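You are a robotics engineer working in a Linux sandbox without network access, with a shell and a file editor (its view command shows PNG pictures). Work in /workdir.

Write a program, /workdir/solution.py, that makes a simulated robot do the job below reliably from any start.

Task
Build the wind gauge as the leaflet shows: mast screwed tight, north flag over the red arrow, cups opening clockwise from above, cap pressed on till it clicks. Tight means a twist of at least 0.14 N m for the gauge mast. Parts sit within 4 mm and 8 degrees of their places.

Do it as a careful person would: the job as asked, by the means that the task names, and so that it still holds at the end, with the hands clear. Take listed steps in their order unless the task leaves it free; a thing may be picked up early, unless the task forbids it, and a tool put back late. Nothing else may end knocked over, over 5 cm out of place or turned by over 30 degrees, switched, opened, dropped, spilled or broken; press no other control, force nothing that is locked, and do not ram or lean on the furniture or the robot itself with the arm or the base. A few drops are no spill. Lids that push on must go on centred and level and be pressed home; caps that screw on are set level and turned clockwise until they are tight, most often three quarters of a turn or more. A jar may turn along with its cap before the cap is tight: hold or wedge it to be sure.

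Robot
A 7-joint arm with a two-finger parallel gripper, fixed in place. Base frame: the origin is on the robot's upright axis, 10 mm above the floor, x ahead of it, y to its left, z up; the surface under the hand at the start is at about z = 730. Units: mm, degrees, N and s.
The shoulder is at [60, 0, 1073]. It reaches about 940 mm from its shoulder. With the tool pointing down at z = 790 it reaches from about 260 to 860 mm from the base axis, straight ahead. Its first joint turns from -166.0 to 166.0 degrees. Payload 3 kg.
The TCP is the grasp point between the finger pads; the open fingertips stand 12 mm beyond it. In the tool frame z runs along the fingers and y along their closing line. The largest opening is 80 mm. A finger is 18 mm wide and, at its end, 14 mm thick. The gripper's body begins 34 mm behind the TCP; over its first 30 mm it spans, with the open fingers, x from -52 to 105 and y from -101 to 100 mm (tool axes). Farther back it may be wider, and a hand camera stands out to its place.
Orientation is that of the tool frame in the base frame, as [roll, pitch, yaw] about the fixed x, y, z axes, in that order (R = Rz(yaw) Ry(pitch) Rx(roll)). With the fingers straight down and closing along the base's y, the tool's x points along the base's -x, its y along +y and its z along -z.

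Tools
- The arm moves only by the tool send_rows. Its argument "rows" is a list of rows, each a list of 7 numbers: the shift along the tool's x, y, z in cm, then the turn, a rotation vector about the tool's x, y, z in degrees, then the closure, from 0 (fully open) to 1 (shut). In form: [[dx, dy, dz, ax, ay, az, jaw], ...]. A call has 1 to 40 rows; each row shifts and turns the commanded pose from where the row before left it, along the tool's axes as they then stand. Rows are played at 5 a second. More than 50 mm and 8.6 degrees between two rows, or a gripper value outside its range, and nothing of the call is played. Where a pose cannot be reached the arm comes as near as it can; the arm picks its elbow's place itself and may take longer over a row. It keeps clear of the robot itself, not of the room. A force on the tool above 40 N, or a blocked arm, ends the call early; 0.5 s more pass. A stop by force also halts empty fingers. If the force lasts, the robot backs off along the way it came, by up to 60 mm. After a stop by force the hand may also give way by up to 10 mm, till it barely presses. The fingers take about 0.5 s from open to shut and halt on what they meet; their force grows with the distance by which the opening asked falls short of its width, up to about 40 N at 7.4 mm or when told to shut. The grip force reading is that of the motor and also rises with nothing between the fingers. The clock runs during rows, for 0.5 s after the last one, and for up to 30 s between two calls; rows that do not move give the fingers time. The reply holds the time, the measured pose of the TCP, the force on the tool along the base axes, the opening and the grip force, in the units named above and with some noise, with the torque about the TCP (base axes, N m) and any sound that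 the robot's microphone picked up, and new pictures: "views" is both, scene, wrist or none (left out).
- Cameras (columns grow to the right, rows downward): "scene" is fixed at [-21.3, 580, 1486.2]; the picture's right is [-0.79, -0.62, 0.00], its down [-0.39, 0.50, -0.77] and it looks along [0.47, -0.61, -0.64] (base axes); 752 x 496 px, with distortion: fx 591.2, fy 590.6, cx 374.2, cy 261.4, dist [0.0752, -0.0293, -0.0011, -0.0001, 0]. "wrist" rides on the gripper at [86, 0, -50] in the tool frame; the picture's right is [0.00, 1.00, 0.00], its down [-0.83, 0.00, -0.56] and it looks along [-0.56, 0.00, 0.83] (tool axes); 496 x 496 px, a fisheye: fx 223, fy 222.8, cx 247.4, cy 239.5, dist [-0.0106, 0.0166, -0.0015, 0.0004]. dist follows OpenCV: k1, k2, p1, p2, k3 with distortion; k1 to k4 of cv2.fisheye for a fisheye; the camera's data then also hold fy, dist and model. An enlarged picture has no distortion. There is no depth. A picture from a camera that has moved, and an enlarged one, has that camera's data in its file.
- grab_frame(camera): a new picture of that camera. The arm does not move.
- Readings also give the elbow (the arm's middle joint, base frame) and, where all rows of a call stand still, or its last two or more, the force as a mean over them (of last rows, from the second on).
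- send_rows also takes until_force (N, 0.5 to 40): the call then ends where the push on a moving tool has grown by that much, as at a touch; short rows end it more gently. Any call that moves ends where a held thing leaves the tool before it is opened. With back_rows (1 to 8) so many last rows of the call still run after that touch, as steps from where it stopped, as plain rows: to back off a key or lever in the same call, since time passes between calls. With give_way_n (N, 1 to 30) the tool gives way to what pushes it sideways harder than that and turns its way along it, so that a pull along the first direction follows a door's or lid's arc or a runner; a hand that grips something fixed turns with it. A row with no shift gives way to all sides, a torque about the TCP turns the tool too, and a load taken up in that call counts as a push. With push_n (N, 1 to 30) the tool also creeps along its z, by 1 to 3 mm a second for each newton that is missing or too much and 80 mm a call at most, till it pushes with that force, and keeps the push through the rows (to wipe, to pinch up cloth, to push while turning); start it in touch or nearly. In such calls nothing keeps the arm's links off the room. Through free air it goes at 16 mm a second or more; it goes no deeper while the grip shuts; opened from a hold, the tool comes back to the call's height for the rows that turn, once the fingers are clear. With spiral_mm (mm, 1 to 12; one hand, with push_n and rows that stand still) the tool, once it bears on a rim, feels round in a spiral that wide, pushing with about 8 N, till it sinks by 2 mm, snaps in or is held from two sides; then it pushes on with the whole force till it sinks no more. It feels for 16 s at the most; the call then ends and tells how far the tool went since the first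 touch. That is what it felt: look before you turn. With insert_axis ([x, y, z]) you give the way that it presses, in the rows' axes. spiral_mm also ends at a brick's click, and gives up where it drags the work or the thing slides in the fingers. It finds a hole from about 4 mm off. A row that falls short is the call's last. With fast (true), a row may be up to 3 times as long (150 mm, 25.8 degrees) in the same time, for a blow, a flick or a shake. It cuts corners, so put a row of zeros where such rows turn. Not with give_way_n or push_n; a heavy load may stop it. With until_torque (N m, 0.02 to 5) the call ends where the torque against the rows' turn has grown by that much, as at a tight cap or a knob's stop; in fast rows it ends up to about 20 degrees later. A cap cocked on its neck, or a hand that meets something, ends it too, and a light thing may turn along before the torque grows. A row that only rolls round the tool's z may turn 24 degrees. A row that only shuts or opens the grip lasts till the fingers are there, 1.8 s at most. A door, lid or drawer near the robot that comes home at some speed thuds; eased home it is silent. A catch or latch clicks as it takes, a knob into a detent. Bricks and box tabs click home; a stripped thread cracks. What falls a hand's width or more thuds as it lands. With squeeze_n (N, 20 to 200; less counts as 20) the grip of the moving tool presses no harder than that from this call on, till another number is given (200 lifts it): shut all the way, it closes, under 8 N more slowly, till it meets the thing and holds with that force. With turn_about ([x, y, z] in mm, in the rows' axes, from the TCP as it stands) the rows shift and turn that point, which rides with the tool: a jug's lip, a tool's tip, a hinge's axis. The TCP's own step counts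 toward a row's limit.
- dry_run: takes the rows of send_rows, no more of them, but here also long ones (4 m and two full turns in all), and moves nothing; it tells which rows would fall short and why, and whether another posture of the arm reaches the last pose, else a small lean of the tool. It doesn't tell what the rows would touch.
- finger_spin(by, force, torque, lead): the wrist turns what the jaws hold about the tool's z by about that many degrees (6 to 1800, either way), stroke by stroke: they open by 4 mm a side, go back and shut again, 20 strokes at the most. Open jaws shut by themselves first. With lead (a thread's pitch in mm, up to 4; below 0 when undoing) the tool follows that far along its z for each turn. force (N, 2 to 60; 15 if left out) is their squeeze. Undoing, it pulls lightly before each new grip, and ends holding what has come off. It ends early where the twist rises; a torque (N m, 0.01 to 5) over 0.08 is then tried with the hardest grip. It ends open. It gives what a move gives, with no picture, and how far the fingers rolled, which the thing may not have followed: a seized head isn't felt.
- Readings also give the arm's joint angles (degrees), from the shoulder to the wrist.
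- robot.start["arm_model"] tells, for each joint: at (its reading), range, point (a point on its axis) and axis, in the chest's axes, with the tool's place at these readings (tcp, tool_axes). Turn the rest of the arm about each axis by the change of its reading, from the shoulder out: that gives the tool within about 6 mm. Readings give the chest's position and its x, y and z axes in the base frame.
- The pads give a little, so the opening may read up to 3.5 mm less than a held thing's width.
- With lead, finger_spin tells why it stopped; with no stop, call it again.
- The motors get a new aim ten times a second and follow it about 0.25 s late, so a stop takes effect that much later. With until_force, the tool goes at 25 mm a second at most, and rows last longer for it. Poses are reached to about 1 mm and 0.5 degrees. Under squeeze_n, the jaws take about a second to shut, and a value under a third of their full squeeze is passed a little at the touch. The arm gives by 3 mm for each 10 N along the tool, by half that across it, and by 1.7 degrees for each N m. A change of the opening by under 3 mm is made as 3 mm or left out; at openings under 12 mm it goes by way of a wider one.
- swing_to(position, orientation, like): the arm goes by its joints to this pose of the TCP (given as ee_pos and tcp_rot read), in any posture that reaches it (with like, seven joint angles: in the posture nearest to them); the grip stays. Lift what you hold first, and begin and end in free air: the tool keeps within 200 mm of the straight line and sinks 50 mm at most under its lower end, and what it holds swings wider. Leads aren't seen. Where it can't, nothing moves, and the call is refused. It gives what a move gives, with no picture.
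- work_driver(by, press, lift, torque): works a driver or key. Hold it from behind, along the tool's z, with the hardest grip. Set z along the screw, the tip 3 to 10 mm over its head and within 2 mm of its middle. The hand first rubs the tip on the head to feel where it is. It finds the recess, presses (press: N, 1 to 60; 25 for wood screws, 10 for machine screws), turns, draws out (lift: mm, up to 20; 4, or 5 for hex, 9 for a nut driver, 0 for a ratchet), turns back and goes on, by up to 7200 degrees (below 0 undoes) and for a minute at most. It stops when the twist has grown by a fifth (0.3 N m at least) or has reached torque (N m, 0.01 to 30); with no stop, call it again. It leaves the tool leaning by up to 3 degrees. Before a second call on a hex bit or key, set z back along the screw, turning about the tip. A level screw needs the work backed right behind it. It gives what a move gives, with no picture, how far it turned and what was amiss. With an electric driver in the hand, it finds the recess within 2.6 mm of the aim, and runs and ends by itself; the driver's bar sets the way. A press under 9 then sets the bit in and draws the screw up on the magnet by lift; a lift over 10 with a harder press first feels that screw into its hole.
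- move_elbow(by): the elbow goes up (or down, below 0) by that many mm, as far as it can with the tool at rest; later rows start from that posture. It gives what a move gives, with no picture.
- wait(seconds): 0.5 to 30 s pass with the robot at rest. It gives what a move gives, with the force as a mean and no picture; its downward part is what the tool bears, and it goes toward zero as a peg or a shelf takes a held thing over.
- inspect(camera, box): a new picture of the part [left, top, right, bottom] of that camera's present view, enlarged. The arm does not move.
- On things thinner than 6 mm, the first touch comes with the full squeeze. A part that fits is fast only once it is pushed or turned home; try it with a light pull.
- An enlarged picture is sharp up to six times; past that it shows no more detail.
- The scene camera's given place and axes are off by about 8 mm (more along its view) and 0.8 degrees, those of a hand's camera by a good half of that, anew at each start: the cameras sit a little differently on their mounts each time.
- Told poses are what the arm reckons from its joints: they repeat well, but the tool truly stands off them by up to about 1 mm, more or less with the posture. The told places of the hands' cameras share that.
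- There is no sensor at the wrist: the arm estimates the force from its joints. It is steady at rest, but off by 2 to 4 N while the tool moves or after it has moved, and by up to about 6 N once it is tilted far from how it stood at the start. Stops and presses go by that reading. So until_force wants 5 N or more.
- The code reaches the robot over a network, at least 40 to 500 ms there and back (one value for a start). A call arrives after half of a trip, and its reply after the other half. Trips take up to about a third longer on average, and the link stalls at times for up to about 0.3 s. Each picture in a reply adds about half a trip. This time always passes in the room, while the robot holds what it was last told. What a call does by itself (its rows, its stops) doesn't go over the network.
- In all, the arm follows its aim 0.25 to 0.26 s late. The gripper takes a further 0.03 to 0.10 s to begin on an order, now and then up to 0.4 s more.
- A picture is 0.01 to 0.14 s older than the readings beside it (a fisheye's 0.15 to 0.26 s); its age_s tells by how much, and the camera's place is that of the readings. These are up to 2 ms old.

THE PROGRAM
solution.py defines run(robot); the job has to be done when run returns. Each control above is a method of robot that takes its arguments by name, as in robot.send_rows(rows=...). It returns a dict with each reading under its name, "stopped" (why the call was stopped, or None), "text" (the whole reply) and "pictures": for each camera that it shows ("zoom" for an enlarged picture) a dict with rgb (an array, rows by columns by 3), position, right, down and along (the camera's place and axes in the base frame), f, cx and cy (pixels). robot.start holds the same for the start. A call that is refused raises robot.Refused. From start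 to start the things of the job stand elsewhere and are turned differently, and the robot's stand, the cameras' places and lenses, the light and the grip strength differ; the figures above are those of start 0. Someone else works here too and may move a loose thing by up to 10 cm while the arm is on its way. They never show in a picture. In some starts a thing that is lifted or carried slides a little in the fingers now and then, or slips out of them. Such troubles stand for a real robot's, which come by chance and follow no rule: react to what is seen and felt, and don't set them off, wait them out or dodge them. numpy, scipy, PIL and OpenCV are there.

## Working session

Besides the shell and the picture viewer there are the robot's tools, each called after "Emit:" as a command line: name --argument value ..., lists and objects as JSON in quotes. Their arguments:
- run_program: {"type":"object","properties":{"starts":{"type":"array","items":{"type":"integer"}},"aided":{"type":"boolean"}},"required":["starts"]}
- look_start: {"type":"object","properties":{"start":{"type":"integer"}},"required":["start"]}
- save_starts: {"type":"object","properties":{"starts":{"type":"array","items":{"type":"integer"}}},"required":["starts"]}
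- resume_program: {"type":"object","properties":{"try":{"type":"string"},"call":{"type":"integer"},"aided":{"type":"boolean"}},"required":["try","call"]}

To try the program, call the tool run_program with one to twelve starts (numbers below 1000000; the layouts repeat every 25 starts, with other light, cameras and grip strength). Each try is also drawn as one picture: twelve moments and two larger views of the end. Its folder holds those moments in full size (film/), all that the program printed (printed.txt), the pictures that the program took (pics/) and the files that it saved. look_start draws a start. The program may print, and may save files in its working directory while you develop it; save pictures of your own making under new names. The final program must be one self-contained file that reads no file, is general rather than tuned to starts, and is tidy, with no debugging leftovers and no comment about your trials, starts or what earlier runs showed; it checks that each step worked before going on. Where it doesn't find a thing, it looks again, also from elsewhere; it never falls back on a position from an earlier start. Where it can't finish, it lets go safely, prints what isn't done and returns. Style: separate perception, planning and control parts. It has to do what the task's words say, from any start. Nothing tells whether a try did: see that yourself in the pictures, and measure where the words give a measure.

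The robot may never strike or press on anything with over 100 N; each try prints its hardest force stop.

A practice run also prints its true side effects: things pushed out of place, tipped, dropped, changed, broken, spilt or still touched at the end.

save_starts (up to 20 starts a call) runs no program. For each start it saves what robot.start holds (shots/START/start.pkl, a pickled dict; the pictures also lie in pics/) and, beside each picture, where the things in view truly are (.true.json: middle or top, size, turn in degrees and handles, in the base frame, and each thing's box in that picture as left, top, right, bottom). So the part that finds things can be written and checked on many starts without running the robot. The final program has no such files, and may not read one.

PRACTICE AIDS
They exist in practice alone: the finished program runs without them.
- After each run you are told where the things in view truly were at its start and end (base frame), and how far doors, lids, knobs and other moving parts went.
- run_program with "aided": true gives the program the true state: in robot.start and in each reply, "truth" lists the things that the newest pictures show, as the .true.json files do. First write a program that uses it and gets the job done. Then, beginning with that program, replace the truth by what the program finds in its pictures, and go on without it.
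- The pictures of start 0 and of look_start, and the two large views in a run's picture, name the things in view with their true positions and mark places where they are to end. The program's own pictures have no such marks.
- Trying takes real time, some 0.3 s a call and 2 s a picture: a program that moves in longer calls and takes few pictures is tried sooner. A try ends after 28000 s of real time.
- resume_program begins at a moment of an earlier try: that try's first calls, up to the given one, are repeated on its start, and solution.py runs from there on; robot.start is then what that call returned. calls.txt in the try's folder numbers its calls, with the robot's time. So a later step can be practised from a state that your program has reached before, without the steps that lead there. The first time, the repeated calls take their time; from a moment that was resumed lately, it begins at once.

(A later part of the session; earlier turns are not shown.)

```bash
cd /workdir && cat src/50_control.py src/52_scout.py
```

```text
# =============================================================================
# Control: the arm and the cameras
# =============================================================================

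class Setback(Exception):
    """A step has not gone as planned."""


class NoWay(Setback):
    """The arm can't get to a pose."""


class Arm:
    """The robot's moves, in poses of the base frame, and its newest readings."""
    ROW_TIME, MOST_ROWS = 0.2, 40

    def __init__(self, robot):
        self.robot = robot
        self._read(robot.start)
        self.closure = self._closure(self.opening)

    def _read(self, reply):
        self.tool = pose(reply["ee_pos"], Rotation.from_euler("xyz", reply["tcp_rot"], degrees=True).as_matrix())
        self.joints = np.array(reply["joint angles"], float)
        self.force = np.array(reply["force"], float)
        self.torque = np.array(reply["torque"], float)
        self.opening = reply["opening"]
        self.stopped = reply.get("stopped")
        self.text = reply.get("text", "")

    @staticmethod
    def _closure(opening):
        return float(np.clip(1 - opening / 80, 0, 1))

    def play(self, rows, **options):
        """Plays rows of shifts in mm and turns; tells whether they were stopped."""
        rows = [[*(float(v) / 10 for v in row[:3]), *map(float, row[3:]), self.closure] for row in rows]
        for first in range(0, len(rows), self.MOST_ROWS):
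            self._read(self.robot.send_rows(rows=rows[first:first + self.MOST_ROWS], **options))
            if self.stopped:
                break
        return bool(self.stopped)

    def glide(self, *targets, speed, **options):
        """Moves the tool along straight lines; tells whether it was stopped."""
        rows, here = [], self.tool
        for target in targets:
            change = to_vector(inverse(here) @ target)
            count = int(max(np.linalg.norm(change[:3]) / (speed * self.ROW_TIME), np.linalg.norm(change[3:]) / 4)) + 1
            steps = [from_vector(change * k / count) for k in range(count + 1)]
            rows += [to_vector(inverse(a) @ b) for a, b in zip(steps, steps[1:])]
            here = target
        return self.play(rows, **options)

    def feel(self, *targets, speed=25, force=9):
        """Moves slowly until the tool meets something; tells whether it did."""
        return self.glide(*targets, speed=speed, until_force=force)

    def nudge(self, *vectors, **options):
        """Feels its way along the vectors, one after the other, without turning."""
        return self.feel(*(shift(*way) @ self.tool for way in np.cumsum(vectors, axis=0)), **options)

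    def swing(self, tool, posture):
        angles = Rotation.from_matrix(tool[:3, :3]).as_euler("xyz", degrees=True)
        self._read(self.robot.swing_to(position=tool[:3, 3].tolist(), orientation=angles.tolist(), like=posture.tolist()))

    def set_opening(self, opening, squeeze=FULL_SQUEEZE):
        self.closure = self._closure(opening)
        self.play([np.zeros(6)], squeeze_n=squeeze)

    def settle(self):
        self._read(self.robot.wait(seconds=0.5))

    def spin(self, **options):
        self._read(self.robot.finger_spin(**options))
        self.closure = self._closure(self.opening)


class Cameras:
    """Takes enlarged pictures."""

    def __init__(self, robot, arm):
        self.robot, self.arm = robot, arm
        self.lenses = robot.start["pictures"]
        self.told_mount = inverse(arm.tool) @ camera_pose(self.lenses["wrist"])
        self.error = np.eye(4)

    @property
    def mount(self):
        return self.told_mount @ self.error

    def scene(self):
        height, width = self.lenses["scene"]["rgb"].shape[:2]
        picture = self.robot.inspect(camera="scene", box=[0, 0, width, height])["pictures"]["zoom"]
        return View(picture, camera_pose(picture))

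    def wrist(self, point, radius):
        """A view of the ball about the point."""
        lens = self.lenses["wrist"]
        centre = apply(inverse(self.arm.tool @ self.mount), point)
        right = unit(np.cross((0, 1, 0), centre))
        down = np.cross(unit(centre), right)
        pixels = lens_pixels(lens, centre + radius * np.array([right, -right, down, -down]))
        size = np.array(lens["rgb"].shape[1::-1])
        window = np.r_[np.clip(pixels.min(axis=0), 0, size - 40), np.clip(pixels.max(axis=0), 40, size)]
        picture = self.robot.inspect(camera="wrist", box=window.round().astype(int).tolist())["pictures"]["zoom"]
        return View(picture, camera_pose(picture) @ self.error)


class Mover:
    """Carries out the router's ways, and keeps track of what the hand holds."""

    def __init__(self, arm, router):
        self.arm, self.router = arm, router
        self.part = self.held = None

    @property
    def load(self):
        return Load(self.arm.opening, self.part and self.part.kind.shape, self.held)

    def withdraw(self):
        """Brings the hand into free air."""
        gate = self.router.gate(self.arm.tool, self.arm.joints, self.load)
        for _ in range(8):
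            if gate is not None:
                break
            self.arm.nudge(20 * way_out(self.arm.tool))
            gate = self.router.gate(self.arm.tool, self.arm.joints, self.load)
        else:
            raise Setback("there is no clear way out for the hand")
        if gap(gate[0], self.arm.tool)[0] > 10 and self.arm.glide(gate[0], speed=60):
            raise Setback("the hand met something on its way out")

    def travel(self, posture):
        """Swings through free air to the posture."""
        self.withdraw()
        refused = 0
        while refused < 5:
            path = next(itertools.islice(self.router.swings(self.arm.joints, posture, self.load), refused, None), None)
            if path is None:
                break
            try:
                for stop in path:
                    self.arm.swing(self.router.kinematics.tool_at(stop), stop)
                    if self.arm.stopped:
                        raise Setback("a swing was stopped")
                return
            except self.arm.robot.Refused:
                refused += 1
        raise NoWay("the arm has no way to a pose")

    def hover(self, approach):
        """Goes along the approach up to its last leg."""
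        self.travel(approach.posture)
        if self.arm.feel(approach.poses[1]):
            raise Setback("the hand met something on its way in")


# =============================================================================
# Control: looking for things
# =============================================================================

BENCH_LEVEL = 745.0


def find_base(arm, cameras, kinematics):
    """The base's rough pose, from the scene camera or else from the wrist camera swept over the bench."""
    def views():
        yield cameras.scene()
        start = arm.joints
        for swing in (0, 30, 60, -30):
            posture = start + (swing, 0, 0, -15, 0, 15, 0)
            arm.swing(kinematics.tool_at(posture), posture)
            arm.settle()
            yield cameras.wrist(apply(arm.tool, (-50, 0, 330)), 300)
            yield cameras.scene()

    for view in views():
        fits = search(BASE, [view], red_spots(view, BENCH_LEVEL), 55)
        if fits and fits[0][0] > 0.45:
            return upright(fits[0][1])
    raise Setback("the base is nowhere to be seen")


class Scout:
    """Moves the wrist camera about and keeps the world up to date."""

    def __init__(self, mover, cameras):
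        self.mover, self.cameras = mover, cameras
        self.arm, self.router, self.world = mover.arm, mover.router, mover.router.world
        self.mistaken = []

    def picture(self, point, radius, without=()):
        """A view from where the hand is, in which the hand and the other known things are accounted for."""
        view = self.cameras.wrist(point, radius)
        view.blockers.append((hand_outline(round(self.arm.opening)), self.arm.tool))
        for shape, T in self.world.bodies(without):
            view.account_for(shape, T)
        return view

    def sights(self, point, pitch, bearing=0.0, loose=False):
        """Lines of sight near the one that leans by pitch, toward a bearing counted from the arm's; with their costs."""
        outward = heading(point - self.router.kinematics.shoulder)

        def sight(lean, way):
            return (turn("z", outward + way) @ turn("y", -lean))[:3, 2] * -1

        wanted = sight(pitch, bearing)
        others = [sight(lean, way) for lean in range(12, 65, 12) for way in range(0, 360, 30)]
        return [(s, angle_between(s, wanted) / 12) for s in [wanted] + others if loose or angle_between(s, wanted) < 35]

    def look(self, point, radius, distance, sights, without=()):
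        """A view of the ball about the point along one of the sights, or None if the arm reaches none."""
        self.mover.withdraw()
        for farther in (1, 1.2):
            postures = self.router.viewpoints(point, distance * farther, sights, self.cameras.mount, self.arm.joints, self.mover.load)
            for posture in itertools.islice(postures, 4):
                with contextlib.suppress(NoWay):
                    self.mover.travel(posture)
                    self.arm.settle()
                    return self.picture(point, radius, without)
        return None

    def views_of(self, part, T, pitch, radius, count, without=()):
        """Views of a part at this pose from well apart, in which little hides it."""
        shape = part.kind.shape
        point, marks = apply(T, shape.middle), apply(T, thinned(shape.skin, 30))
        others = [(other, inverse(P)) for other, P in self.world.bodies((part,))
                  if np.linalg.norm((apply(P, other.middle) - point)[:2]) < 250 and apply(P, other.corners)[:, 2].max() > point[2] + 8]

        def hidden_share(sight):
            hidden = [other.hides(apply(back, point - 300 * sight), apply(back, marks)) for other, back in others]
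            return np.any(hidden, axis=0).mean()

        sights = [(s, abs(angle_between(s, -UP) - pitch) / 15 + 5 * hidden_share(s)) for s, _ in self.sights(point, pitch, loose=True)]
        views = []
        for _ in range(count):
            view = self.look(point, radius, 290, sorted(sights, key=lambda s: s[1])[:36], (part, *without))
            if view is not None:
                views.append(view)
                sights = [(s, cost) for s, cost in sights if angle_between(s, point - view.eye) > 27]
        return views

    def measure_base(self):
        """Finds the base's exact pose and, with it, how the wrist camera truly sits."""
        point = apply(self.world.tray, (0, 0, 30))
        view = self.look(point, 150, 400, self.sights(point, 20))
        fits = search(BASE, [self._bare(view)], [self.world.tray[:3, 3]], 70) if view else []
        if not fits or fits[0][0] < LIKELY:
            raise Setback("the base is not where the first look showed it")
        self.world.lay_out(upright(fits[0][1]))
        point = apply(self.world.tray, (0, 0, 30))
        views = [self.look(point, 92, 300, self.sights(point, pitch, bearing))
                 for pitch, bearing in ((45, 0), (42, 70), (25, 140), (25, -140), (42, -70))]
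        views = [self._bare(view) for view in views if view]
        self.cameras.error, T = calibrate(views, self.world.tray)
        self.world.lay_out(T)
        show("base", views, BASE.shape, self.world.tray, to_vector(self.cameras.error))  # dev
        if len(views) < 3 or edge_support(BASE.shape, self.world.tray, views) < 0.4:
            raise Setback("the views of the base don't agree")

    @staticmethod
    def _bare(view):
        """The view with only the hand accounted for."""
        del view.blockers[1:]
        return view

    def measure_leaflet(self):
        point = apply(self.world.tray, (0, 260, 100))
        view = self.look(point, 300, 480, self.sights(point, 45))
        self.world.leaflet = view and locate_leaflet(view, self.world.tray)
        show("leaflet", [view], LEAFLET.shape, self.world.leaflet)  # dev

    def _plausible(self, part):
        """A test of whether the part can be at a pose: on the bench, in nothing else, and not where it was sought in vain."""
        shape, others = part.kind.shape, self.world.bodies((part,))

        def test(T):
            points = apply(T, thinned(shape.skin, 100))
            lowest = apply(T, shape.corners)[:, 2].min() - self.world.tray[2, 3]
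            return (TABLE_LEVEL - 12 < lowest < 90
                    and all(np.mean(other.distance(apply(inverse(P), points)) < -1.5) < 0.3 for other, P in others)
                    and not any(kind is part.kind and np.linalg.norm(spot - apply(T, shape.middle)) < 15
                                for kind, spot in self.mistaken))

        return test

    def _take_stock(self, parts, views, spots):
        """Finds the parts in wide views, one after the other."""
        last_poses = [[] if part.pose is None else [part.pose] for part in parts]
        for part in parts:
            part.pose = part.seat = None
        for view in views if self.world.leaflet is not None else ():
            view.account_for(LEAFLET.shape, self.world.leaflet)
        for part, last in zip(parts, last_poses):
            guesses = homes(part.kind, self.world.tray) + last
            score, T = locate(part.kind, views, guesses, spots, 38, self._plausible(part))
            log("stock", part.kind.name, round(score, 2), T)  # dev
            if score > LIKELY:
                part.pose = T
                for view in views:
                    view.account_for(part.kind.shape, T)
        show_all("stock", views, self.world)  # dev

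    def survey(self, pitch=0):
        """Looks over the whole bench for all the loose parts."""
        loose = [part for part in self.world.parts if not part.mounted and part is not self.mover.part]
        points = apply(self.world.tray, [(x, -25, 10) for x in range(-380, 381, 190)])
        views = [self.look(point, 235, 430, self.sights(point, pitch), loose) for point in points[::-1]]
        spots = apply(self.world.tray, [(x, y, 0) for x in range(-560, 561, 70) for y in range(-225, 200, 70)])
        self._take_stock(loose, [view for view in views if view], spots)

    def look_around(self, point):
        """Looks for the loose parts near a point, and for those that are lost."""
        loose = [part for part in self.world.parts if not part.mounted and part is not self.mover.part
                 and (part.pose is None or np.linalg.norm((part.middle - point)[:2]) < 130)]
        point = np.r_[point[:2], self.world.tray[2, 3]]
        view = self.look(point, 190, 400, self.sights(point, 0), loose)
        if view:
            self._take_stock(loose, [view], point + [(x, y, 0) for x in range(-105, 106, 70) for y in range(-105, 106, 70)])

    def examine(self, part):
        """Measures a loose part from near by; tells whether it is where it was thought to be."""
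        views = self.views_of(part, part.pose, 25, max(70, part.kind.shape.radius + 20), 2)
        spot = np.r_[part.middle[:2], self.world.tray[2, 3]]
        score, T = locate(part.kind, views, [part.pose], [spot], 30, self._plausible(part))
        show("examine " + part.kind.name, views, part.kind.shape, T, score)  # dev
        part.pose = T if score > SURE - 0.08 else None
        return part.pose is not None

    def measure(self, part):
        """Measures a part that sits in a seat or carries one; tells whether it is there."""
        kind = part.kind
        views = self.views_of(part, part.pose, 40, max(45, kind.shape.radius + 15), 2)
        score, T = refine(kind.shape, part.pose, views)
        if score < SURE and kind in SPINNERS:
            fits = [refine(kind.shape, part.pose @ turn("z", wrap(yaw, kind.period)), views) for yaw in range(0, kind.period, 5)]
            score, T = max(fits, key=lambda fit: fit[0])
        if not kind.period:
            T = T @ turn("z", heading((inverse(T) @ part.pose)[:3, 0]))
        show("measure " + kind.name, views, kind.shape, T, score, to_vector(inverse(part.pose) @ T))  # dev
        if score > LIKELY:
            self.world.move(part, T)
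        return score > LIKELY

    def measure_carrier(self, carrier):
        """Measures a carrier; where it isn't found, the base may have been moved with all that is on it."""
        if self.measure(carrier):
            return
        base = self.world.base
        views = self.views_of(base, base.pose, 35, 190, 2, [part for part in self.world.parts if part.seat])
        fits = search(BASE, views, [base.pose[:3, 3]], 110)
        if fits and fits[0][0] > LIKELY:
            self.world.move(base, upright(fits[0][1]))
            self.measure(base)
        if not self.measure(carrier):
            raise Setback(f"the {carrier.kind.name} is not where it was")

    def sight_from_above(self, part, point):
        """Corrects a part's pose by a look at the point where the hand is about to take it."""
        shape = part.kind.shape
        self.arm.settle()
        view = self.picture(point, min(shape.radius + 25, 60), (part,))
        T = fit_pose(shape, part.pose, [view], (3, 2, 1.2, 0.7), (2, 2, 0.3, 0.2, 0.2, 2))
        show("hover " + part.kind.name, [view], shape, T, support(shape, T, [view]), to_vector(inverse(part.pose) @ T))  # dev
        if support(shape, T, [view]) < LIKELY - 0.05:
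            raise Setback(f"the {part.kind.name} is no longer where it lay")
        part.pose = T

    def sight_carrier(self, carrier, view):
        """Corrects a carrier's pose by the view from the hand's place over its seat."""
        shape = carrier.kind.shape
        freedom = (0.5, 0.5, 0.2, 0.7, 0.7, 2) if carrier.kind in SPINNERS else (0.6, 0.6, 0.2, 0.01, 0.01, 0.3)
        view.blockers = [(other, T) for other, T in view.blockers if T is not carrier.pose]
        view.blockers.append((self.mover.part.kind.shape, self.arm.tool @ self.mover.held))
        T = fit_pose(shape, carrier.pose, [view], (2, 1.2, 0.7, 0.5), freedom, pose(carrier.pose[:3, 3]))
        show("carrier " + carrier.kind.name, [view], shape, T, edge_support(shape, T, [view]), to_vector(inverse(carrier.pose) @ T))  # dev
        if edge_support(shape, T, [view]) > LIKELY:
            self.world.move(carrier, T)

    def pin_down(self, part):
        """Makes sure of a part's pose, looking ever more widely for it."""
        if part.seat:
            self.measure_carrier(part.seat.carrier)
            if self.measure(part) and part.seat.holds(part, loosely=True):
                return
            part.seat = None
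        last = None if part.pose is None else part.middle
        if last is not None and self.examine(part):
            return
        searches = [functools.partial(self.look_around, last)] * (last is not None)
        for widen in searches + [self.survey, functools.partial(self.survey, 30)]:
            widen()
            if part.pose is not None:
                spot = part.middle
                if self.examine(part):
                    return
                self.mistaken = [*self.mistaken[-8:], (part.kind, spot)]
        raise Setback(f"the {part.kind.name} is nowhere to be seen")
```

```bash
cd /workdir && cat src/54_handler.py src/60_job.py dev/hooks.py dev/plantest.py
```

```text
# =============================================================================
# Control: taking parts and putting them in place
# =============================================================================

def centred(held, hold):
    """A part's pose in the hand once the closing pads have squared it up."""
    frame = held @ hold.frame
    normal = frame[:3, 1] * np.sign(frame[1, 1])
    squared = from_vector(np.r_[0, 0, 0, np.degrees(np.cross(normal, (0, 1, 0)))]) @ pose(axes=frame[:3, :3])
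    return shift(frame[0, 3], 0, frame[2, 3]) @ squared @ inverse(hold.frame)


class Handler:
    """The hand's skills."""
    PROBES = ((0, 0), (0, 1.5), (0, -1.5), (1.5, 0), (-1.5, 0), (0, 3), (0, -3), (2, 2), (-2, -2), (2, -2), (-2, 2))
    TIGHT = 0.16

    def __init__(self, mover, scout, planner):
        self.mover, self.scout, self.planner = mover, scout, planner
        self.arm, self.world = mover.arm, scout.world
        self.grip = self.taken_from = None

    @property
    def held_pose(self):
        return self.arm.tool @ self.mover.held

    def carry_out(self, transfer):
        self.pick(transfer)
        if transfer.goal.seat:
            self.insert(seat_goals(transfer.part.kind, [transfer.goal.seat]))
        else:
            self.park(parking_goals([transfer.goal.pose]))

    @contextlib.contextmanager
    def _attempt_at(self, tool):
        """After a setback at this pose of the tool, plans prefer other poses."""
        try:
            yield
        except Setback:
            self.planner.shunned.append(tool)
            raise

    def pick(self, transfer):
        """Takes the part and lifts it clear."""
        arm, part, grip = self.arm, transfer.part, transfer.grip
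        with self._attempt_at(part.pose @ grip.tool):
            arm.set_opening(grip.opening)
            self.mover.hover(transfer.way_in)
            self.scout.sight_from_above(part, (part.pose @ grip.tool)[:3, 3])
            self._lower_onto(part, part.pose @ grip.tool)
            arm.set_opening(0, grip.hold.squeeze)
            log("shut", arm.opening, grip.hold.width, to_vector(inverse(part.pose @ grip.tool) @ arm.tool))  # dev
            self.grip, self.taken_from = grip, part.pose
            if not self._holds():
                arm.set_opening(grip.opening)
                raise Setback(f"the jaws missed the {part.kind.name}")
            self.mover.part, self.mover.held = part, centred(inverse(arm.tool) @ part.pose, grip.hold)
            part.pose = part.seat = None
            if arm.nudge(30 * UP, force=15):
                raise Setback(f"the {part.kind.name} has not come up with the hand")
            self.check_hold()

    def _lower_onto(self, part, tool):
        """Lowers the open hand to the grip; where the fingertips have to go down to the tray, until they touch it."""
        arm, out = self.arm, way_out(tool)
        is_low = Load(arm.opening).clearance(self.world.obstacles((part,)), shift(*-2 * out) @ tool, 1.0) < 0
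        if not arm.feel(shift(*5 * out) @ tool):
            arm.nudge(tool[:3, 3] - 2.5 * is_low * out - arm.tool[:3, 3], speed=6, force=6)
        if (arm.tool[:3, 3] - tool[:3, 3]) @ out > 3:
            raise Setback(f"the fingers met something above the {part.kind.name}")

    def _holds(self):
        hold = self.grip.hold
        return (hold.width / 4 if hold.is_rough else max(hold.width - 4, 0.6)) < self.arm.opening < hold.width + 2.5

    def check_hold(self):
        """Measures how the part lies in the hand, and returns the view in which it did."""
        arm, kind = self.arm, self.mover.part.kind
        arm.settle()
        if not self._holds():
            raise Setback(f"the {kind.name} has slipped")
        if self.grip.hold.is_rough:
            return None
        view = self.scout.picture(0.7 * self.held_pose[:3, 3] + 0.3 * arm.tool[:3, 3], 35 + 0.45 * np.linalg.norm(self.mover.held[:3, 3]))
        score, held = locate_held(kind, self.mover.held, arm.tool, view)
        show("held " + kind.name, [view], kind.shape, arm.tool @ held, score, to_vector(held @ inverse(self.mover.held)), arm.opening)  # dev
        if score < LIKELY - 0.1:
            raise Setback(f"the {kind.name} has turned in the fingers")
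        self.mover.held = held
        return view

    def carry(self, goals):
        """Brings the held part over one of the goals, and returns that goal."""
        part = self.mover.part
        transfers = self.planner.placements(part, [replace(self.grip, tool=inverse(self.mover.held))], goals)
        for transfer in transfers[:10]:
            way = self.planner.way_to_place(transfer)
            if way:
                with contextlib.suppress(NoWay), self._attempt_at(way.poses[-1]):
                    self.mover.hover(way)
                    return transfer.goal
        self.planner.shunned.append(self.taken_from @ self.grip.tool)
        raise Setback(f"the {part.kind.name} can't be brought to its place in this grip")

    def release(self):
        """Opens the jaws and draws the fingers off the part."""
        self.mover.part.pose = self.held_pose
        self.mover.part = self.mover.held = None
        self.arm.set_opening(max(release_opening(self.grip.hold), self.arm.opening + 6))
        self.arm.nudge(25 * way_out(self.arm.tool), force=12)

    def park(self, goals):
        """Lays the held part down on the tray."""
        goal = self.carry(goals)
        self.arm.nudge(goal.pose[:3, 3] - UP - self.held_pose[:3, 3], speed=12, force=6)
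        self.release()

    def insert(self, goals):
        """Puts the held part into its seat, probing round the mouth where it doesn't go in at once."""
        part, goal = self.mover.part, self.carry(goals)
        seat, depth = goal.seat, goal.lift - HEADROOM
        place = inverse(seat.pose) @ goal.pose
        with self._attempt_at(goal.pose @ inverse(self.mover.held)):
            for probe in self.PROBES:
                self.scout.sight_carrier(seat.carrier, self.check_hold())
                if self._enter(seat.pose @ place @ shift(*probe, depth), depth):
                    break
                self.arm.nudge((HEADROOM - 2) * UP, force=15)
            else:
                raise Setback(f"the {part.kind.name} doesn't find its way in")
            self._slide_down(seat.pose @ place, beyond=4 * (depth == seat.depth))
        self.release()
        part.pose, part.seat = seat.pose @ pose((0, 0, seat.proud), place[:3, :3]), seat

    def _enter(self, mouth, depth):
        """Lines the part up at the pose in which it meets the seat's mouth, and pushes; tells whether it went in."""
        arm, tip = self.arm, (0, 0, self.mover.part.kind.shape.low[2])

        def way_to(height):
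            return apply(mouth @ shift(z=height), tip) - apply(self.held_pose, tip)

        if gap(mouth, self.held_pose)[1] > 0.8 and arm.feel(mouth @ shift(z=HEADROOM - 3) @ inverse(self.mover.held), speed=12):
            return False
        for height in (6, 3):
            arm.nudge(way_to(height), speed=12)
        log("align", -way_to(0), gap(mouth, self.held_pose)[1], arm.force)  # dev
        arm.nudge(way_to(1) * (0.7, 0.7, 1), (0, 0, -1 - min(depth, 7)), speed=6)
        log("enter", -way_to(0), arm.force, arm.stopped)  # dev
        return way_to(0)[2] > min(4.0, depth / 2)

    def _slide_down(self, target, beyond):
        """Lowers the part along what guides it, easing off any push from the side."""
        arm, axis = self.arm, target[:3, 2]

        def left():
            return (self.held_pose[:3, 3] - target[:3, 3]) @ axis

        for force in (10, 10, 20):
            stopped = False
            while left() > 5 and not stopped:
                ease = 0.1 * arm.force * (1, 1, 0) * (np.linalg.norm(arm.force[:2]) > 3)
                stopped = arm.nudge(ease - axis * min(left() - 3, 25), speed=20, force=force)
                log("down", (self.held_pose - target)[:3, 3], arm.force, arm.stopped)  # dev
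            if left() <= 5:
                arm.nudge(-axis * (left() + beyond), speed=6, force=force)
                log("home", (self.held_pose - target)[:3, 3], arm.force, arm.stopped)  # dev
            if left() < 2.5 or not self._holds():
                return
        raise Setback(f"the {self.mover.part.kind.name} sticks on its way down")

    def let_go(self):
        """After a setback: lays down what the hand still holds, or notes where it was lost."""
        arm, part = self.arm, self.mover.part
        if part is None:
            return
        arm.set_opening(0, self.grip.hold.squeeze)
        if arm.opening > 0.6:
            with contextlib.suppress(Setback):
                turns = [*self.planner.tray_rests(part.kind), pose(axes=self.taken_from[:3, :3])]
                poses = [T for rest in turns for T in self.planner.parking_poses(part, rest)] + [self.taken_from]
                return self.park(parking_goals(poses, np.linspace(0, 6, len(poses))))
        below = np.r_[self.held_pose[:2, 3], self.world.tray[2, 3]]
        self.release()
        part.pose = set_down(part.kind.shape, part.kind.rests[0], below)

    def _reach_from_above(self, T, opening):
        """Brings the hand over a pose, pointing down along its z, and returns the tool's pose there."""
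        way = self.planner.way_to_any([T @ turn("z", yaw) @ UPSIDE_DOWN for yaw in range(0, 360, 15)], opening)
        if way is None:
            raise NoWay("the hand has no way to the top of the mast")
        self.arm.set_opening(opening)
        self.mover.hover(way)
        return way.poses[-1]

    def screw_tight(self, mast):
        """Turns the mast clockwise until two tries in a row meet the twist that counts as tight."""
        arm = self.arm
        tool = self._reach_from_above(mast.seat.pose @ shift(z=MAST_LENGTH - 12), 20)
        self._lower_onto(mast, tool)
        stops = 0
        for _ in range(8):
            arm.spin(by=90 if stops else 600, force=60, lead=THREAD_PITCH, torque=self.TIGHT)
            log("spin", arm.text.split("fingers rolled")[1], (arm.tool - tool)[:3, 3])  # dev
            stops = stops + 1 if "torque asked" in (arm.stopped or "") else 0
            if stops == 2:
                break
            arm.nudge((tool[:3, 3] - arm.tool[:3, 3]) * (1, 1, 0))
        arm.nudge(35 * UP)
        if stops < 2:
            raise Setback("the mast doesn't get tight")
        mast.pose = mast.seat.pose

    def press_home(self, cap):
        """Presses on the cap with the shut fingers until it clicks."""
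        arm = self.arm
        tool = self._reach_from_above(cap.seat.pose @ shift(z=cap.seat.misfit(cap)[1] + CAP_HEIGHT + FINGERTIP + 2), 0)
        clicked = False
        for force in (15, 25, 34):
            arm.nudge(tool[:3, 3] - 25 * UP - arm.tool[:3, 3], speed=5, force=force)
            log("press", (arm.tool - tool)[:3, 3], arm.text)  # dev
            clicked = "click" in arm.text
            if clicked:
                break
        arm.nudge(25 * UP)
        if not clicked:
            raise Setback("the cap doesn't click")
        cap.pose = cap.seat.pose


# =============================================================================
# The job
# =============================================================================

class Job:
    MOST_MOVES = 12

    def __init__(self, robot):
        arm = Arm(robot)
        cameras, kinematics = Cameras(robot, arm), Kinematics(robot.start)
        self.world = World(find_base(arm, cameras, kinematics))
        router = Router(kinematics, self.world)
        self.mover, self.planner = Mover(arm, router), Planner(router)
        self.assembly = Assembly(self.planner)
        self.scout = Scout(self.mover, cameras)
        self.handler = Handler(self.mover, self.scout, self.planner)

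    def persist(self, step, tries):
        """Repeats a step until it tells that it is done; tells whether it did."""
        for _ in range(tries):
            try:
                if step():
                    return True
            except Setback as setback:
                print(f"Setback: {setback}.")
                self.handler.let_go()
        return False

    def get_bearings(self):
        self.scout.measure_base()
        self.scout.measure_leaflet()
        self.scout.survey()
        dump(self.world, self.planner)  # dev
        return True

    def carry_out(self, transfer):
        log("PLAN", describe(transfer))  # dev
        if transfer.goal.seat:
            self.scout.measure_carrier(transfer.goal.seat.carrier)
        self.handler.carry_out(transfer)

    def set_aside(self, part):
        self.scout.pin_down(part)
        transfer = self.assembly.aside(part)
        if transfer:
            self.carry_out(transfer)
        return True

    def advance(self, part, seats):
        """Makes the next move on a measured part's way to one of the seats."""
        dump(self.world, self.planner)  # dev
        measured = [part]
        while (transfer := self.assembly.next_transfer(part, seats)) and transfer.part not in measured:
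            self.scout.pin_down(transfer.part)
            measured.append(transfer.part)
        if transfer is None:
            self.scout.look_around(part.middle)
            raise Setback(f"the hand has no way to take the {part.kind.name}")
        self.carry_out(transfer)

    def stand_up(self, flag):
        """Works toward having the flag stand in a holder; tells whether it does."""
        self.scout.pin_down(flag)
        if any(seat.holds(flag) for seat in self.assembly.racks + self.assembly.seats(flag)):
            return True
        self.advance(flag, self.assembly.free_racks(flag) or self.assembly.seats(flag))
        return False

    def mount(self, part):
        """Works toward having the part fast in its seat; tells whether it is."""
        self.scout.pin_down(part)
        seats = self.assembly.seats(part)
        seat = next((seat for seat in seats if seat.holds(part, loosely=True)), None)
        if seat is None:
            self.advance(part, seats)
            return False
        part.seat = seat
        fasten = {MAST: self.handler.screw_tight, CAP: self.handler.press_home}.get(part.kind)
        if fasten:
            fasten(part)
            self.scout.pin_down(part)
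        part.mounted = seat.holds(part)
        log("MOUNTED", part.kind.name, part.mounted, seat.misfit(part))  # dev
        return part.mounted

    def assemble(self):
        """Takes the leaflet's steps that are still open, in their order; tells whether all are done."""
        last_flag = self.world.part(SOUTH)
        for part in [part for part in self.assembly.steps if not part.mounted]:
            if part.kind is NORTH and not last_flag.mounted:
                self.persist(functools.partial(self.stand_up, last_flag), self.MOST_MOVES)
            if not self.persist(functools.partial(self.mount, part), self.MOST_MOVES):
                return False
        return True

    def inspect(self):
        """Looks the finished gauge over; tells whether every part still sits in its place."""
        for part in self.assembly.steps:
            part.mounted = self.scout.measure(part) and part.seat.holds(part)
            log("FINAL", part.kind.name, part.mounted, part.seat.misfit(part), to_vector(inverse(part.seat.pose) @ part.pose)[5])  # dev
        return all(part.mounted for part in self.world.parts)

    def build(self):
        if self.persist(self.get_bearings, 3):
            for part in self.assembly.hemmed_in():
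                self.persist(functools.partial(self.set_aside, part), 4)
            self.persist(lambda: not self.assemble() or self.inspect(), 3)
        with contextlib.suppress(Setback):
            self.mover.withdraw()
        return [part.kind.name for part in self.assembly.steps if not part.mounted]


def run(robot):
    robot = Logged(robot)  # dev
    try:
        missing = Job(robot).build()
    except Setback as setback:
        print(f"Not done: {setback}, so nothing is built.")
    else:
        print("Not done: " + ", ".join(missing) + "." if missing else "The wind gauge is built.")


import os, pickle, time, builtins
np.set_printoptions(suppress=True, precision=2, linewidth=200)
_T0 = time.time(); _N = [0, 0]
def _fmt(a):
    if isinstance(a, np.ndarray) and a.shape == (4, 4): a = to_vector(a).round()
    if isinstance(a, np.ndarray): return '[' + ' '.join('%g' % round(float(x), 1) for x in a.ravel()) + ']'
    return '%.2f' % a if isinstance(a, float) else str(a)
def log(*a):
    open('log.txt', 'a').write('%d %d ' % (_N[1], time.time() - _T0) + ' '.join(map(_fmt, a)).replace('\n', ' / ') + '\n')
def print(*a):
    log('PRINT', *a)
    if not str(a[0]).startswith('Setback'): builtins.print(*a)
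def _draw(view, items, text):
    im = view.rgb.copy()
    for shape, T in items:
        i = visible_edges(shape, T, view)
        for p in view.project(apply(T, shape.edge[i])): cv2.circle(im, tuple((p * 8).round().astype(int).tolist()), 6, (0, 255, 255), -1, cv2.LINE_AA, 3)
    cv2.putText(im, text, (3, 22), 0, .7, (0, 0, 0), 4); cv2.putText(im, text, (3, 22), 0, .7, (255, 255, 0), 2)
    return im
def _shape_id(shape):
    for k in KINDS + [BASE, LEAFLET, HOLDER]:
        if k.shape is shape: return k.name
    for j, (s, _) in enumerate(FITTINGS):
        if s is shape: return j
    return ('hand', round(shape.solids[0].corners[:, 1].min() * 2))
def _save(name, views, items, extra):
    os.makedirs('ov', exist_ok=True); _N[0] += 1
    log('#%d' % _N[0], name, *extra)
    views = [v for v in views if v]
    for j, v in enumerate(views):
        cv2.imwrite('ov/%03d_%d.jpg' % (_N[0], j), _draw(v, items, '%d %s' % (_N[0], name))[..., ::-1])
    pickle.dump(dict(name=name, items=[(_shape_id(s), T) for s, T in items], views=[dict(call=_CALL[id(v.rgb)], f=v.f, centre=v.centre, told=v.told, camera=v.camera, blockers=[(_shape_id(s), T) for s, T in v.blockers]) for v in views]), open('ov/%03d.pkl' % _N[0], 'wb'))
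def show(name, views, shape, T, *extra):
    _save(name, views, [] if T is None else [(shape, T)], extra)
def show_all(name, views, world):
    _save(name, views, [(p.kind.shape, p.pose) for p in world.parts if p.pose is not None], ())
def dump(world, planner):
    os.makedirs('ov', exist_ok=True)
    pickle.dump(dict(tray=world.tray, base=world.base.pose, leaflet=world.leaflet, parts=[(p.pose, p.mounted) for p in world.parts], kin=planner.kinematics.__dict__, shunned=planner.shunned), open('ov/w%04d.pkl' % _N[1], 'wb'))
def describe(t):
    if t is None: return None
    part = t.part; a = part.pose @ t.grip.tool; b = t.goal.pose @ t.grip.tool
    return '%s -> %s %s c%.1f %+d>%+d' % (part.kind.name, t.goal.seat.carrier.kind.name if t.goal.seat else 'park', 'R' if t.grip.hold.is_rough else 'h%d' % [h is t.grip.hold for h in part.kind.holds].index(True), t.cost, angle_between(a[:3, 2], -UP) * np.sign(a[2, 0]), angle_between(b[:3, 2], -UP) * np.sign(b[2, 0])) + ' tcp' + _fmt(t.grip.tool[:3, 3])
_CALL = {}
class Logged:
    def __init__(s, robot): s._r = robot; s.start = robot.start; s.Refused = robot.Refused
    def __getattr__(s, name):
        def call(**k):
            try: r = getattr(s._r, name)(**k)
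            except s._r.Refused as e:
                log('REFUSED', name, e, np.array(k.get('like', []))); raise
            _N[1] += 1
            if 'zoom' in r.get('pictures', {}): _CALL[id(r['pictures']['zoom']['rgb'])] = _N[1]
            kk = {a: (len(b), _fmt(np.sum(b, 0)[:6] * [10, 10, 10, 1, 1, 1])) if a == 'rows' else _fmt(np.array(b)) if isinstance(b, list) else b for a, b in k.items()}
            open('io.txt', 'a').write('%d %s %s -> %s\n' % (_N[1], name, kk, r['text'].replace('\n', ' / ')))
            if 'sound' in r['text'].lower() or 'heard' in r['text'].lower(): log('SOUND', [l for l in r['text'].split('\n') if 'sound' in l.lower() or 'heard' in l.lower()])
            return r
        return call
exec(open('/workdir/dev/lib.py').read())
from multiprocessing import Pool
def desc(t):
    part=t.part;a=part.pose@t.grip.tool;b=t.goal.pose@t.grip.tool
    return '%s c%.0f %+d>%+d'%('R' if t.grip.hold.is_rough else 'h%d'%[h is t.grip.hold for h in part.kind.holds].index(True),t.cost,angle_between(a[:3,2],-UP)*np.sign(a[2,0]),angle_between(b[:3,2],-UP)*np.sign(b[2,0]))
def nm(p): return p.kind.name.split()[0 if 'flag' in p.kind.name else -1][:3]
def job(s):
    W,K,R,P=world_of(s);A=Assembly(P);out=[];t0=time.time()
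    for p in A.hemmed_in():
        t=A.aside(p);out.append('CLEAR '+nm(p)+' '+(desc(t) if t else 'NONE'))
        if t: p.pose=t.goal.pose
    order=[(p,False) for p in A.steps];order.insert(2,(W.part(SOUTH),True))
    for part,temp in order:
        o=nm(part)+':'
        if temp and any(x.holds(part) for x in A.racks): continue
        for k in range(7):
            seats=A.free_racks(part) if temp else A.seats(part)
            t=A.next_transfer(part,seats)
            if t is None: o+=' NONE';break
            final=t.part is part and t.goal.seat in seats
            o+=' '+('' if final else 'stand ' if t.goal.seat else 'park ')+('' if t.part is part else '['+nm(t.part)+'] ')+desc(t)+','
            t.part.pose=t.goal.pose;t.part.seat=t.goal.seat
            if not t.goal.seat:
                rest=max(P.tray_rests(t.part.kind),key=lambda r:max((t.goal.pose[:3,:3]@(r@S)[2,:3])[2] for S in t.part.kind.twins(360)))
                up=max((t.goal.pose[:3,:3]@(rest@S)[2,:3] for S in t.part.kind.twins(360)),key=lambda v:v[2])
                t.part.pose=set_down(t.part.kind.shape,from_vector(np.r_[0,0,0,unit(np.cross(up,UP))*angle_between(up,UP)])@pose(axes=t.goal.pose[:3,:3]),np.r_[t.part.middle[:2],W.tray[2,3]])
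            if final: break
        else: o+=' LOOP'
        seat=t.goal.seat if t and final else A.seats(part)[0]
        part.pose,part.seat,part.mounted=seat.pose,seat,not temp
        if k or t is None or t.cost>4: out.append(o)
    print(s,' | '.join(out),'%.0fs'%(time.time()-t0),flush=True)
Pool(2).map(job,[int(a) if a.isdigit() else a for a in sys.argv[1:]] or SETS,1)
```

```bash
cd /workdir && cat dev/lib.py dev/surveytest.py dev/lg.sh dev/io.sh dev/ed.py dev/mont.py dev/build.sh; ls runs | tail -30
```

```text
import os;os.environ["OPENBLAS_NUM_THREADS"]="1"
import sys,glob,pickle,time,json,os
for f in sorted(glob.glob('/workdir/src/*.py')): exec(compile(open(f).read(),f,'exec'))
np.set_printoptions(suppress=True,precision=2,linewidth=160)
def data(s):
    return pickle.load(open(sorted(glob.glob(f'/workdir/runs/*_start{s}/data.pkl'))[-1],'rb'))
SETS=[0,2,3,7,8,11,13,14,17,20,23,24]
def things(s):
    seen={}
    for c in ['scene','wrist']:
        for t in json.load(open(f'/workdir/shots/{s%25}/pics/000_{c}.true.json'))['things']:
            seen[(t['name'],tuple(t['centre']))]=t
    return [seen[k] for k in sorted(seen)]
def draw(view,items,scale=1,text=None):
    im=cv2.resize(view.rgb,None,fx=scale,fy=scale,interpolation=cv2.INTER_CUBIC).copy()
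    for shape,T in items:
        i=visible_edges(shape,T,view)
        for p in (view.project(apply(T,shape.edge[i]))+.5)*scale-.5: cv2.circle(im,tuple((p*8).round().astype(int).tolist()),5,(0,255,255),-1,cv2.LINE_AA,3)
    if text: cv2.putText(im,text,(3,22),0,.75,(0,0,0),4);cv2.putText(im,text,(3,22),0,.75,(255,255,0),2)
    return im
def mont(ims,cols,S,out='/workdir/pics/a.png'):
    H=int(S*max(i.shape[0]/max(i.shape[:2]) for i in ims))+1
    W=np.zeros((H*((len(ims)+cols-1)//cols),S*cols,3),'u1')
    for i,im in enumerate(ims):
        f=S/max(im.shape[:2]);im=cv2.resize(im,None,fx=f,fy=f,interpolation=cv2.INTER_AREA)[:H,:S]
        W[i//cols*H:i//cols*H+im.shape[0],i%cols*S:i%cols*S+im.shape[1]]=im
    cv2.imwrite(out,W[...,::-1])
def calibrated(s):
    d=data(s);f=f'/tmp/cal{s}.pkl'
    if not os.path.exists(f):
        vs=[View(d[k],camera_pose(d[k])) for k in d if k.startswith('cal')]
        E,B=calibrate(vs,d['B']@from_vector([3,-2,2,0,0,1]));pickle.dump((E,B),open(f,'wb'))
        print(s,to_vector(E),to_vector(inverse(d['B'])@B),np.array([edge_support(BASE.shape,B,[v]) for v in vs]))
    E,B=pickle.load(open(f,'rb'))
    return d,{k:View(z,camera_pose(z)@E) for k,z in d.items() if isinstance(z,dict) and 'rgb' in z},B
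cv2.setNumThreads(1)
def kind_of(n): return [k for k in KINDS if k.name==n][0]
def err(kind,T,T0):
    M=shift(*kind.shape.middle) if kind.period==360 else shift(z=kind.shape.middle[2])
    return min((gap(T@S@M,T0@M) for S in kind.twins(2)),key=lambda g:g[1])
def scene_view(c):
    u,v=np.meshgrid(np.arange(752.),np.arange(496.));f=c['f']
    px=lens_pixels(c,np.c_[(u.ravel()-c['cx']),(v.ravel()-c['cy']),u.ravel()*0+f]).reshape(496,752,2)
    return View(dict(c,rgb=sample(c['rgb'],px)),camera_pose(c))
def start(s): return pickle.load(open(f'/workdir/shots/{s%25}/start.pkl','rb'))
def true_base(s):
    m=[t for t in things(s) if t['name']=='gauge mast'][0]
    return shift(*m['centre'][:2],m['foot_top_z'][0])@turn('z',m['yaw'])@shift(-100,150)
def world_of(s):
    truth=pickle.load(open('/workdir/dev/truth.pkl','rb'))
    d,V,B=calibrated(s);K=Kinematics(d['start']);W=World(B);left=list(truth[s]);W.leaflet=B@shift(0,200,-9)
    for p in W.parts:
        i=[e[0] for e in left].index(p.kind.name);p.pose=left.pop(i)[1]
    R=Router(K,W);return W,K,R,Planner(R)
def _shape(i):
    if isinstance(i,tuple): return hand_outline(i[1])
    if isinstance(i,int): return FITTINGS[i][0]
    return [k for k in KINDS+[BASE,LEAFLET,HOLDER] if k.name==i][0].shape
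def shot(run,n,blockers=True):
    """views and items of overlay n of a run"""
    d=pickle.load(open(f'/workdir/runs/{run}/ov/{n:03d}.pkl','rb'));views=[]
    for v in d['views']:
        T=v['told'];pic=dict(rgb=cv2.imread(_pics(run)[v["call"]])[...,::-1].copy(),f=v['f'],cx=v['centre'][0],cy=v['centre'][1],position=T[:3,3],right=T[:3,0],down=T[:3,1],along=T[:3,2])
        w=View(pic,v['camera']);w.blockers=[(_shape(i),P) for i,P in v['blockers'][:None if blockers else 1]];views.append(w)
    return views,[(_shape(i),P) for i,P in d['items']]
def world_at(run,n):
    w=pickle.load(open([f for f in sorted(glob.glob(f'/workdir/runs/{run}/ov/w*.pkl')) if int(f[-8:-4])<=max(n,45)][-1],'rb'))
    K=Kinematics.__new__(Kinematics);K.__dict__.update(w['kin']);W=World(w['tray']);W.base.pose=w['base'];W.leaflet=w['leaflet']
    for p,(T,m) in zip(W.parts,w['parts']): p.pose,p.mounted=T,m
    R=Router(K,W);P=Planner(R);P.shunned=w['shunned'];return W,K,R,P
@functools.lru_cache(None)
def _pics(run):
    calls=[int(l.split()[0]) for l in open(f'/workdir/runs/{run}/io.txt') if l.split()[1]=='inspect']
    files=sorted(glob.glob(f'/workdir/runs/{run}/pics/*_zoom.png'),key=lambda f:int(os.path.basename(f).split('_')[0]))
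    return dict(zip(calls[::-1],files[::-1]))
exec(open('/workdir/dev/lib.py').read())
from multiprocessing import Pool
def log(*a):pass
show_all=log
def f(run):
    s=int(run.split('start')[1]);W,K,R,P=world_at(run,0)
    n=[int(l.split('#')[1].split()[0]) for l in open(f'runs/{run}/log.txt') if '#' in l and 'stock' in l][0]
    V,_=shot(run,n);S=Scout.__new__(Scout);S.world=W;S.mistaken=[]
    for v in V:
        v.blockers=[b for b in v.blockers if not any(b[0] is k.shape for k in KINDS+[LEAFLET])]
    for p in W.parts:p.pose=None
    t=time.time();S._take_stock(W.parts,V,apply(W.tray, [(x, y, 0) for x in range(-560, 561, 70) for y in range(-225, 200, 70)]))
    bad=[]
    for p in W.parts:
        d=min(np.linalg.norm(p.middle-t_['centre']) for t_ in things(s)+[dict(name=p.kind.name,centre=(0,0,0))] if t_['name']==p.kind.name) if p.pose is not None else -1
        if not 0<=d<8 and not (p.kind is ROTOR and 0<d<35): bad.append((p.kind.name,round(d)))
    print(run,bad,'%.0fs'%(time.time()-t),flush=True)
Pool(2).map(f,sys.argv[1:],1)
#!/bin/bash
# lg.sh run [first last]: short log
awk -v a=${2:-0} -v b=${3:-99999} '$1>=a && $1<=b' /workdir/runs/$1/log.txt | sed -E 's/stopped in row [0-9]+: the force on the tool changed.*/STOP/; s/ \/ torque.*chest axes: \[\[[^/]*\]\]//' | cut -d' ' -f1,3- | cut -c1-160
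#!/bin/bash
# io.sh run first last
sed -n "$2,$3p" /workdir/runs/$1/io.txt | sed -E 's# / chest position: \[[^]]*\]##; s# / chest axes: \[\[[^/]*\]\]##; s# / elbow: \[[^]]*\]##; s# / joints allow[^/]*##; s# / torque: \[[^]]*\]##; s#joint angles#q#; s#; the commanded pose.*##'
def sub(f, a, b, n=1):
    p='/workdir/'+(f if '/' in f else 'src/'+f); s=open(p).read()
    assert s.count(a)>=1 and (n==0 or s.count(a)==n), (f, a, s.count(a))
    open(p,'w').write(s.replace(a,b))
def between(f, a, b, new):
    """replace from the start of a up to (not including) b"""
    p='/workdir/'+(f if '/' in f else 'src/'+f); s=open(p).read()
    assert s.count(a)==1,(f,a,s.count(a))
    i=s.index(a); j=len(s) if b is None else s.index(b,i+1)
    open(p,'w').write(s[:i]+new+s[j:])
import sys
from PIL import Image, ImageDraw
out,cols,size=sys.argv[1],int(sys.argv[2]),int(sys.argv[3]); fs=sys.argv[4:]
ims=[Image.open(f).convert('RGB') for f in fs]
ims=[i.resize((size,int(size*i.height/i.width)),Image.LANCZOS) for i in ims]
h=max(i.height for i in ims)
W=Image.new('RGB',(cols*size,h*((len(ims)+cols-1)//cols)))
for k,i in enumerate(ims):
    ImageDraw.Draw(i).text((3,3),fs[k].split('/')[-1][:-4],fill=(255,255,0))
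    W.paste(i,((k%cols)*size,(k//cols)*h))
W.save(out)
#!/bin/bash
# build.sh [final | extra dev file]
cd /workdir
if [ "$1" = final ]; then cat src/*.py | grep -v '# dev$' > solution.py; else cat src/*.py dev/hooks.py $1 > solution.py; fi
python3 -m py_compile solution.py
004_start11
005_start0
006_start16
007_start16
008_start14
009_start0
009_start14
010_start11
010_start13
010_start17
010_start2
010_start20
010_start23
010_start24
010_start3
010_start7
010_start8
011_start11
012_start11
013_start11
014_start11
015_start11
016_start11
017_start11
018_start0
018_start1
018_start11
018_start3
018_start4
018_start8
```

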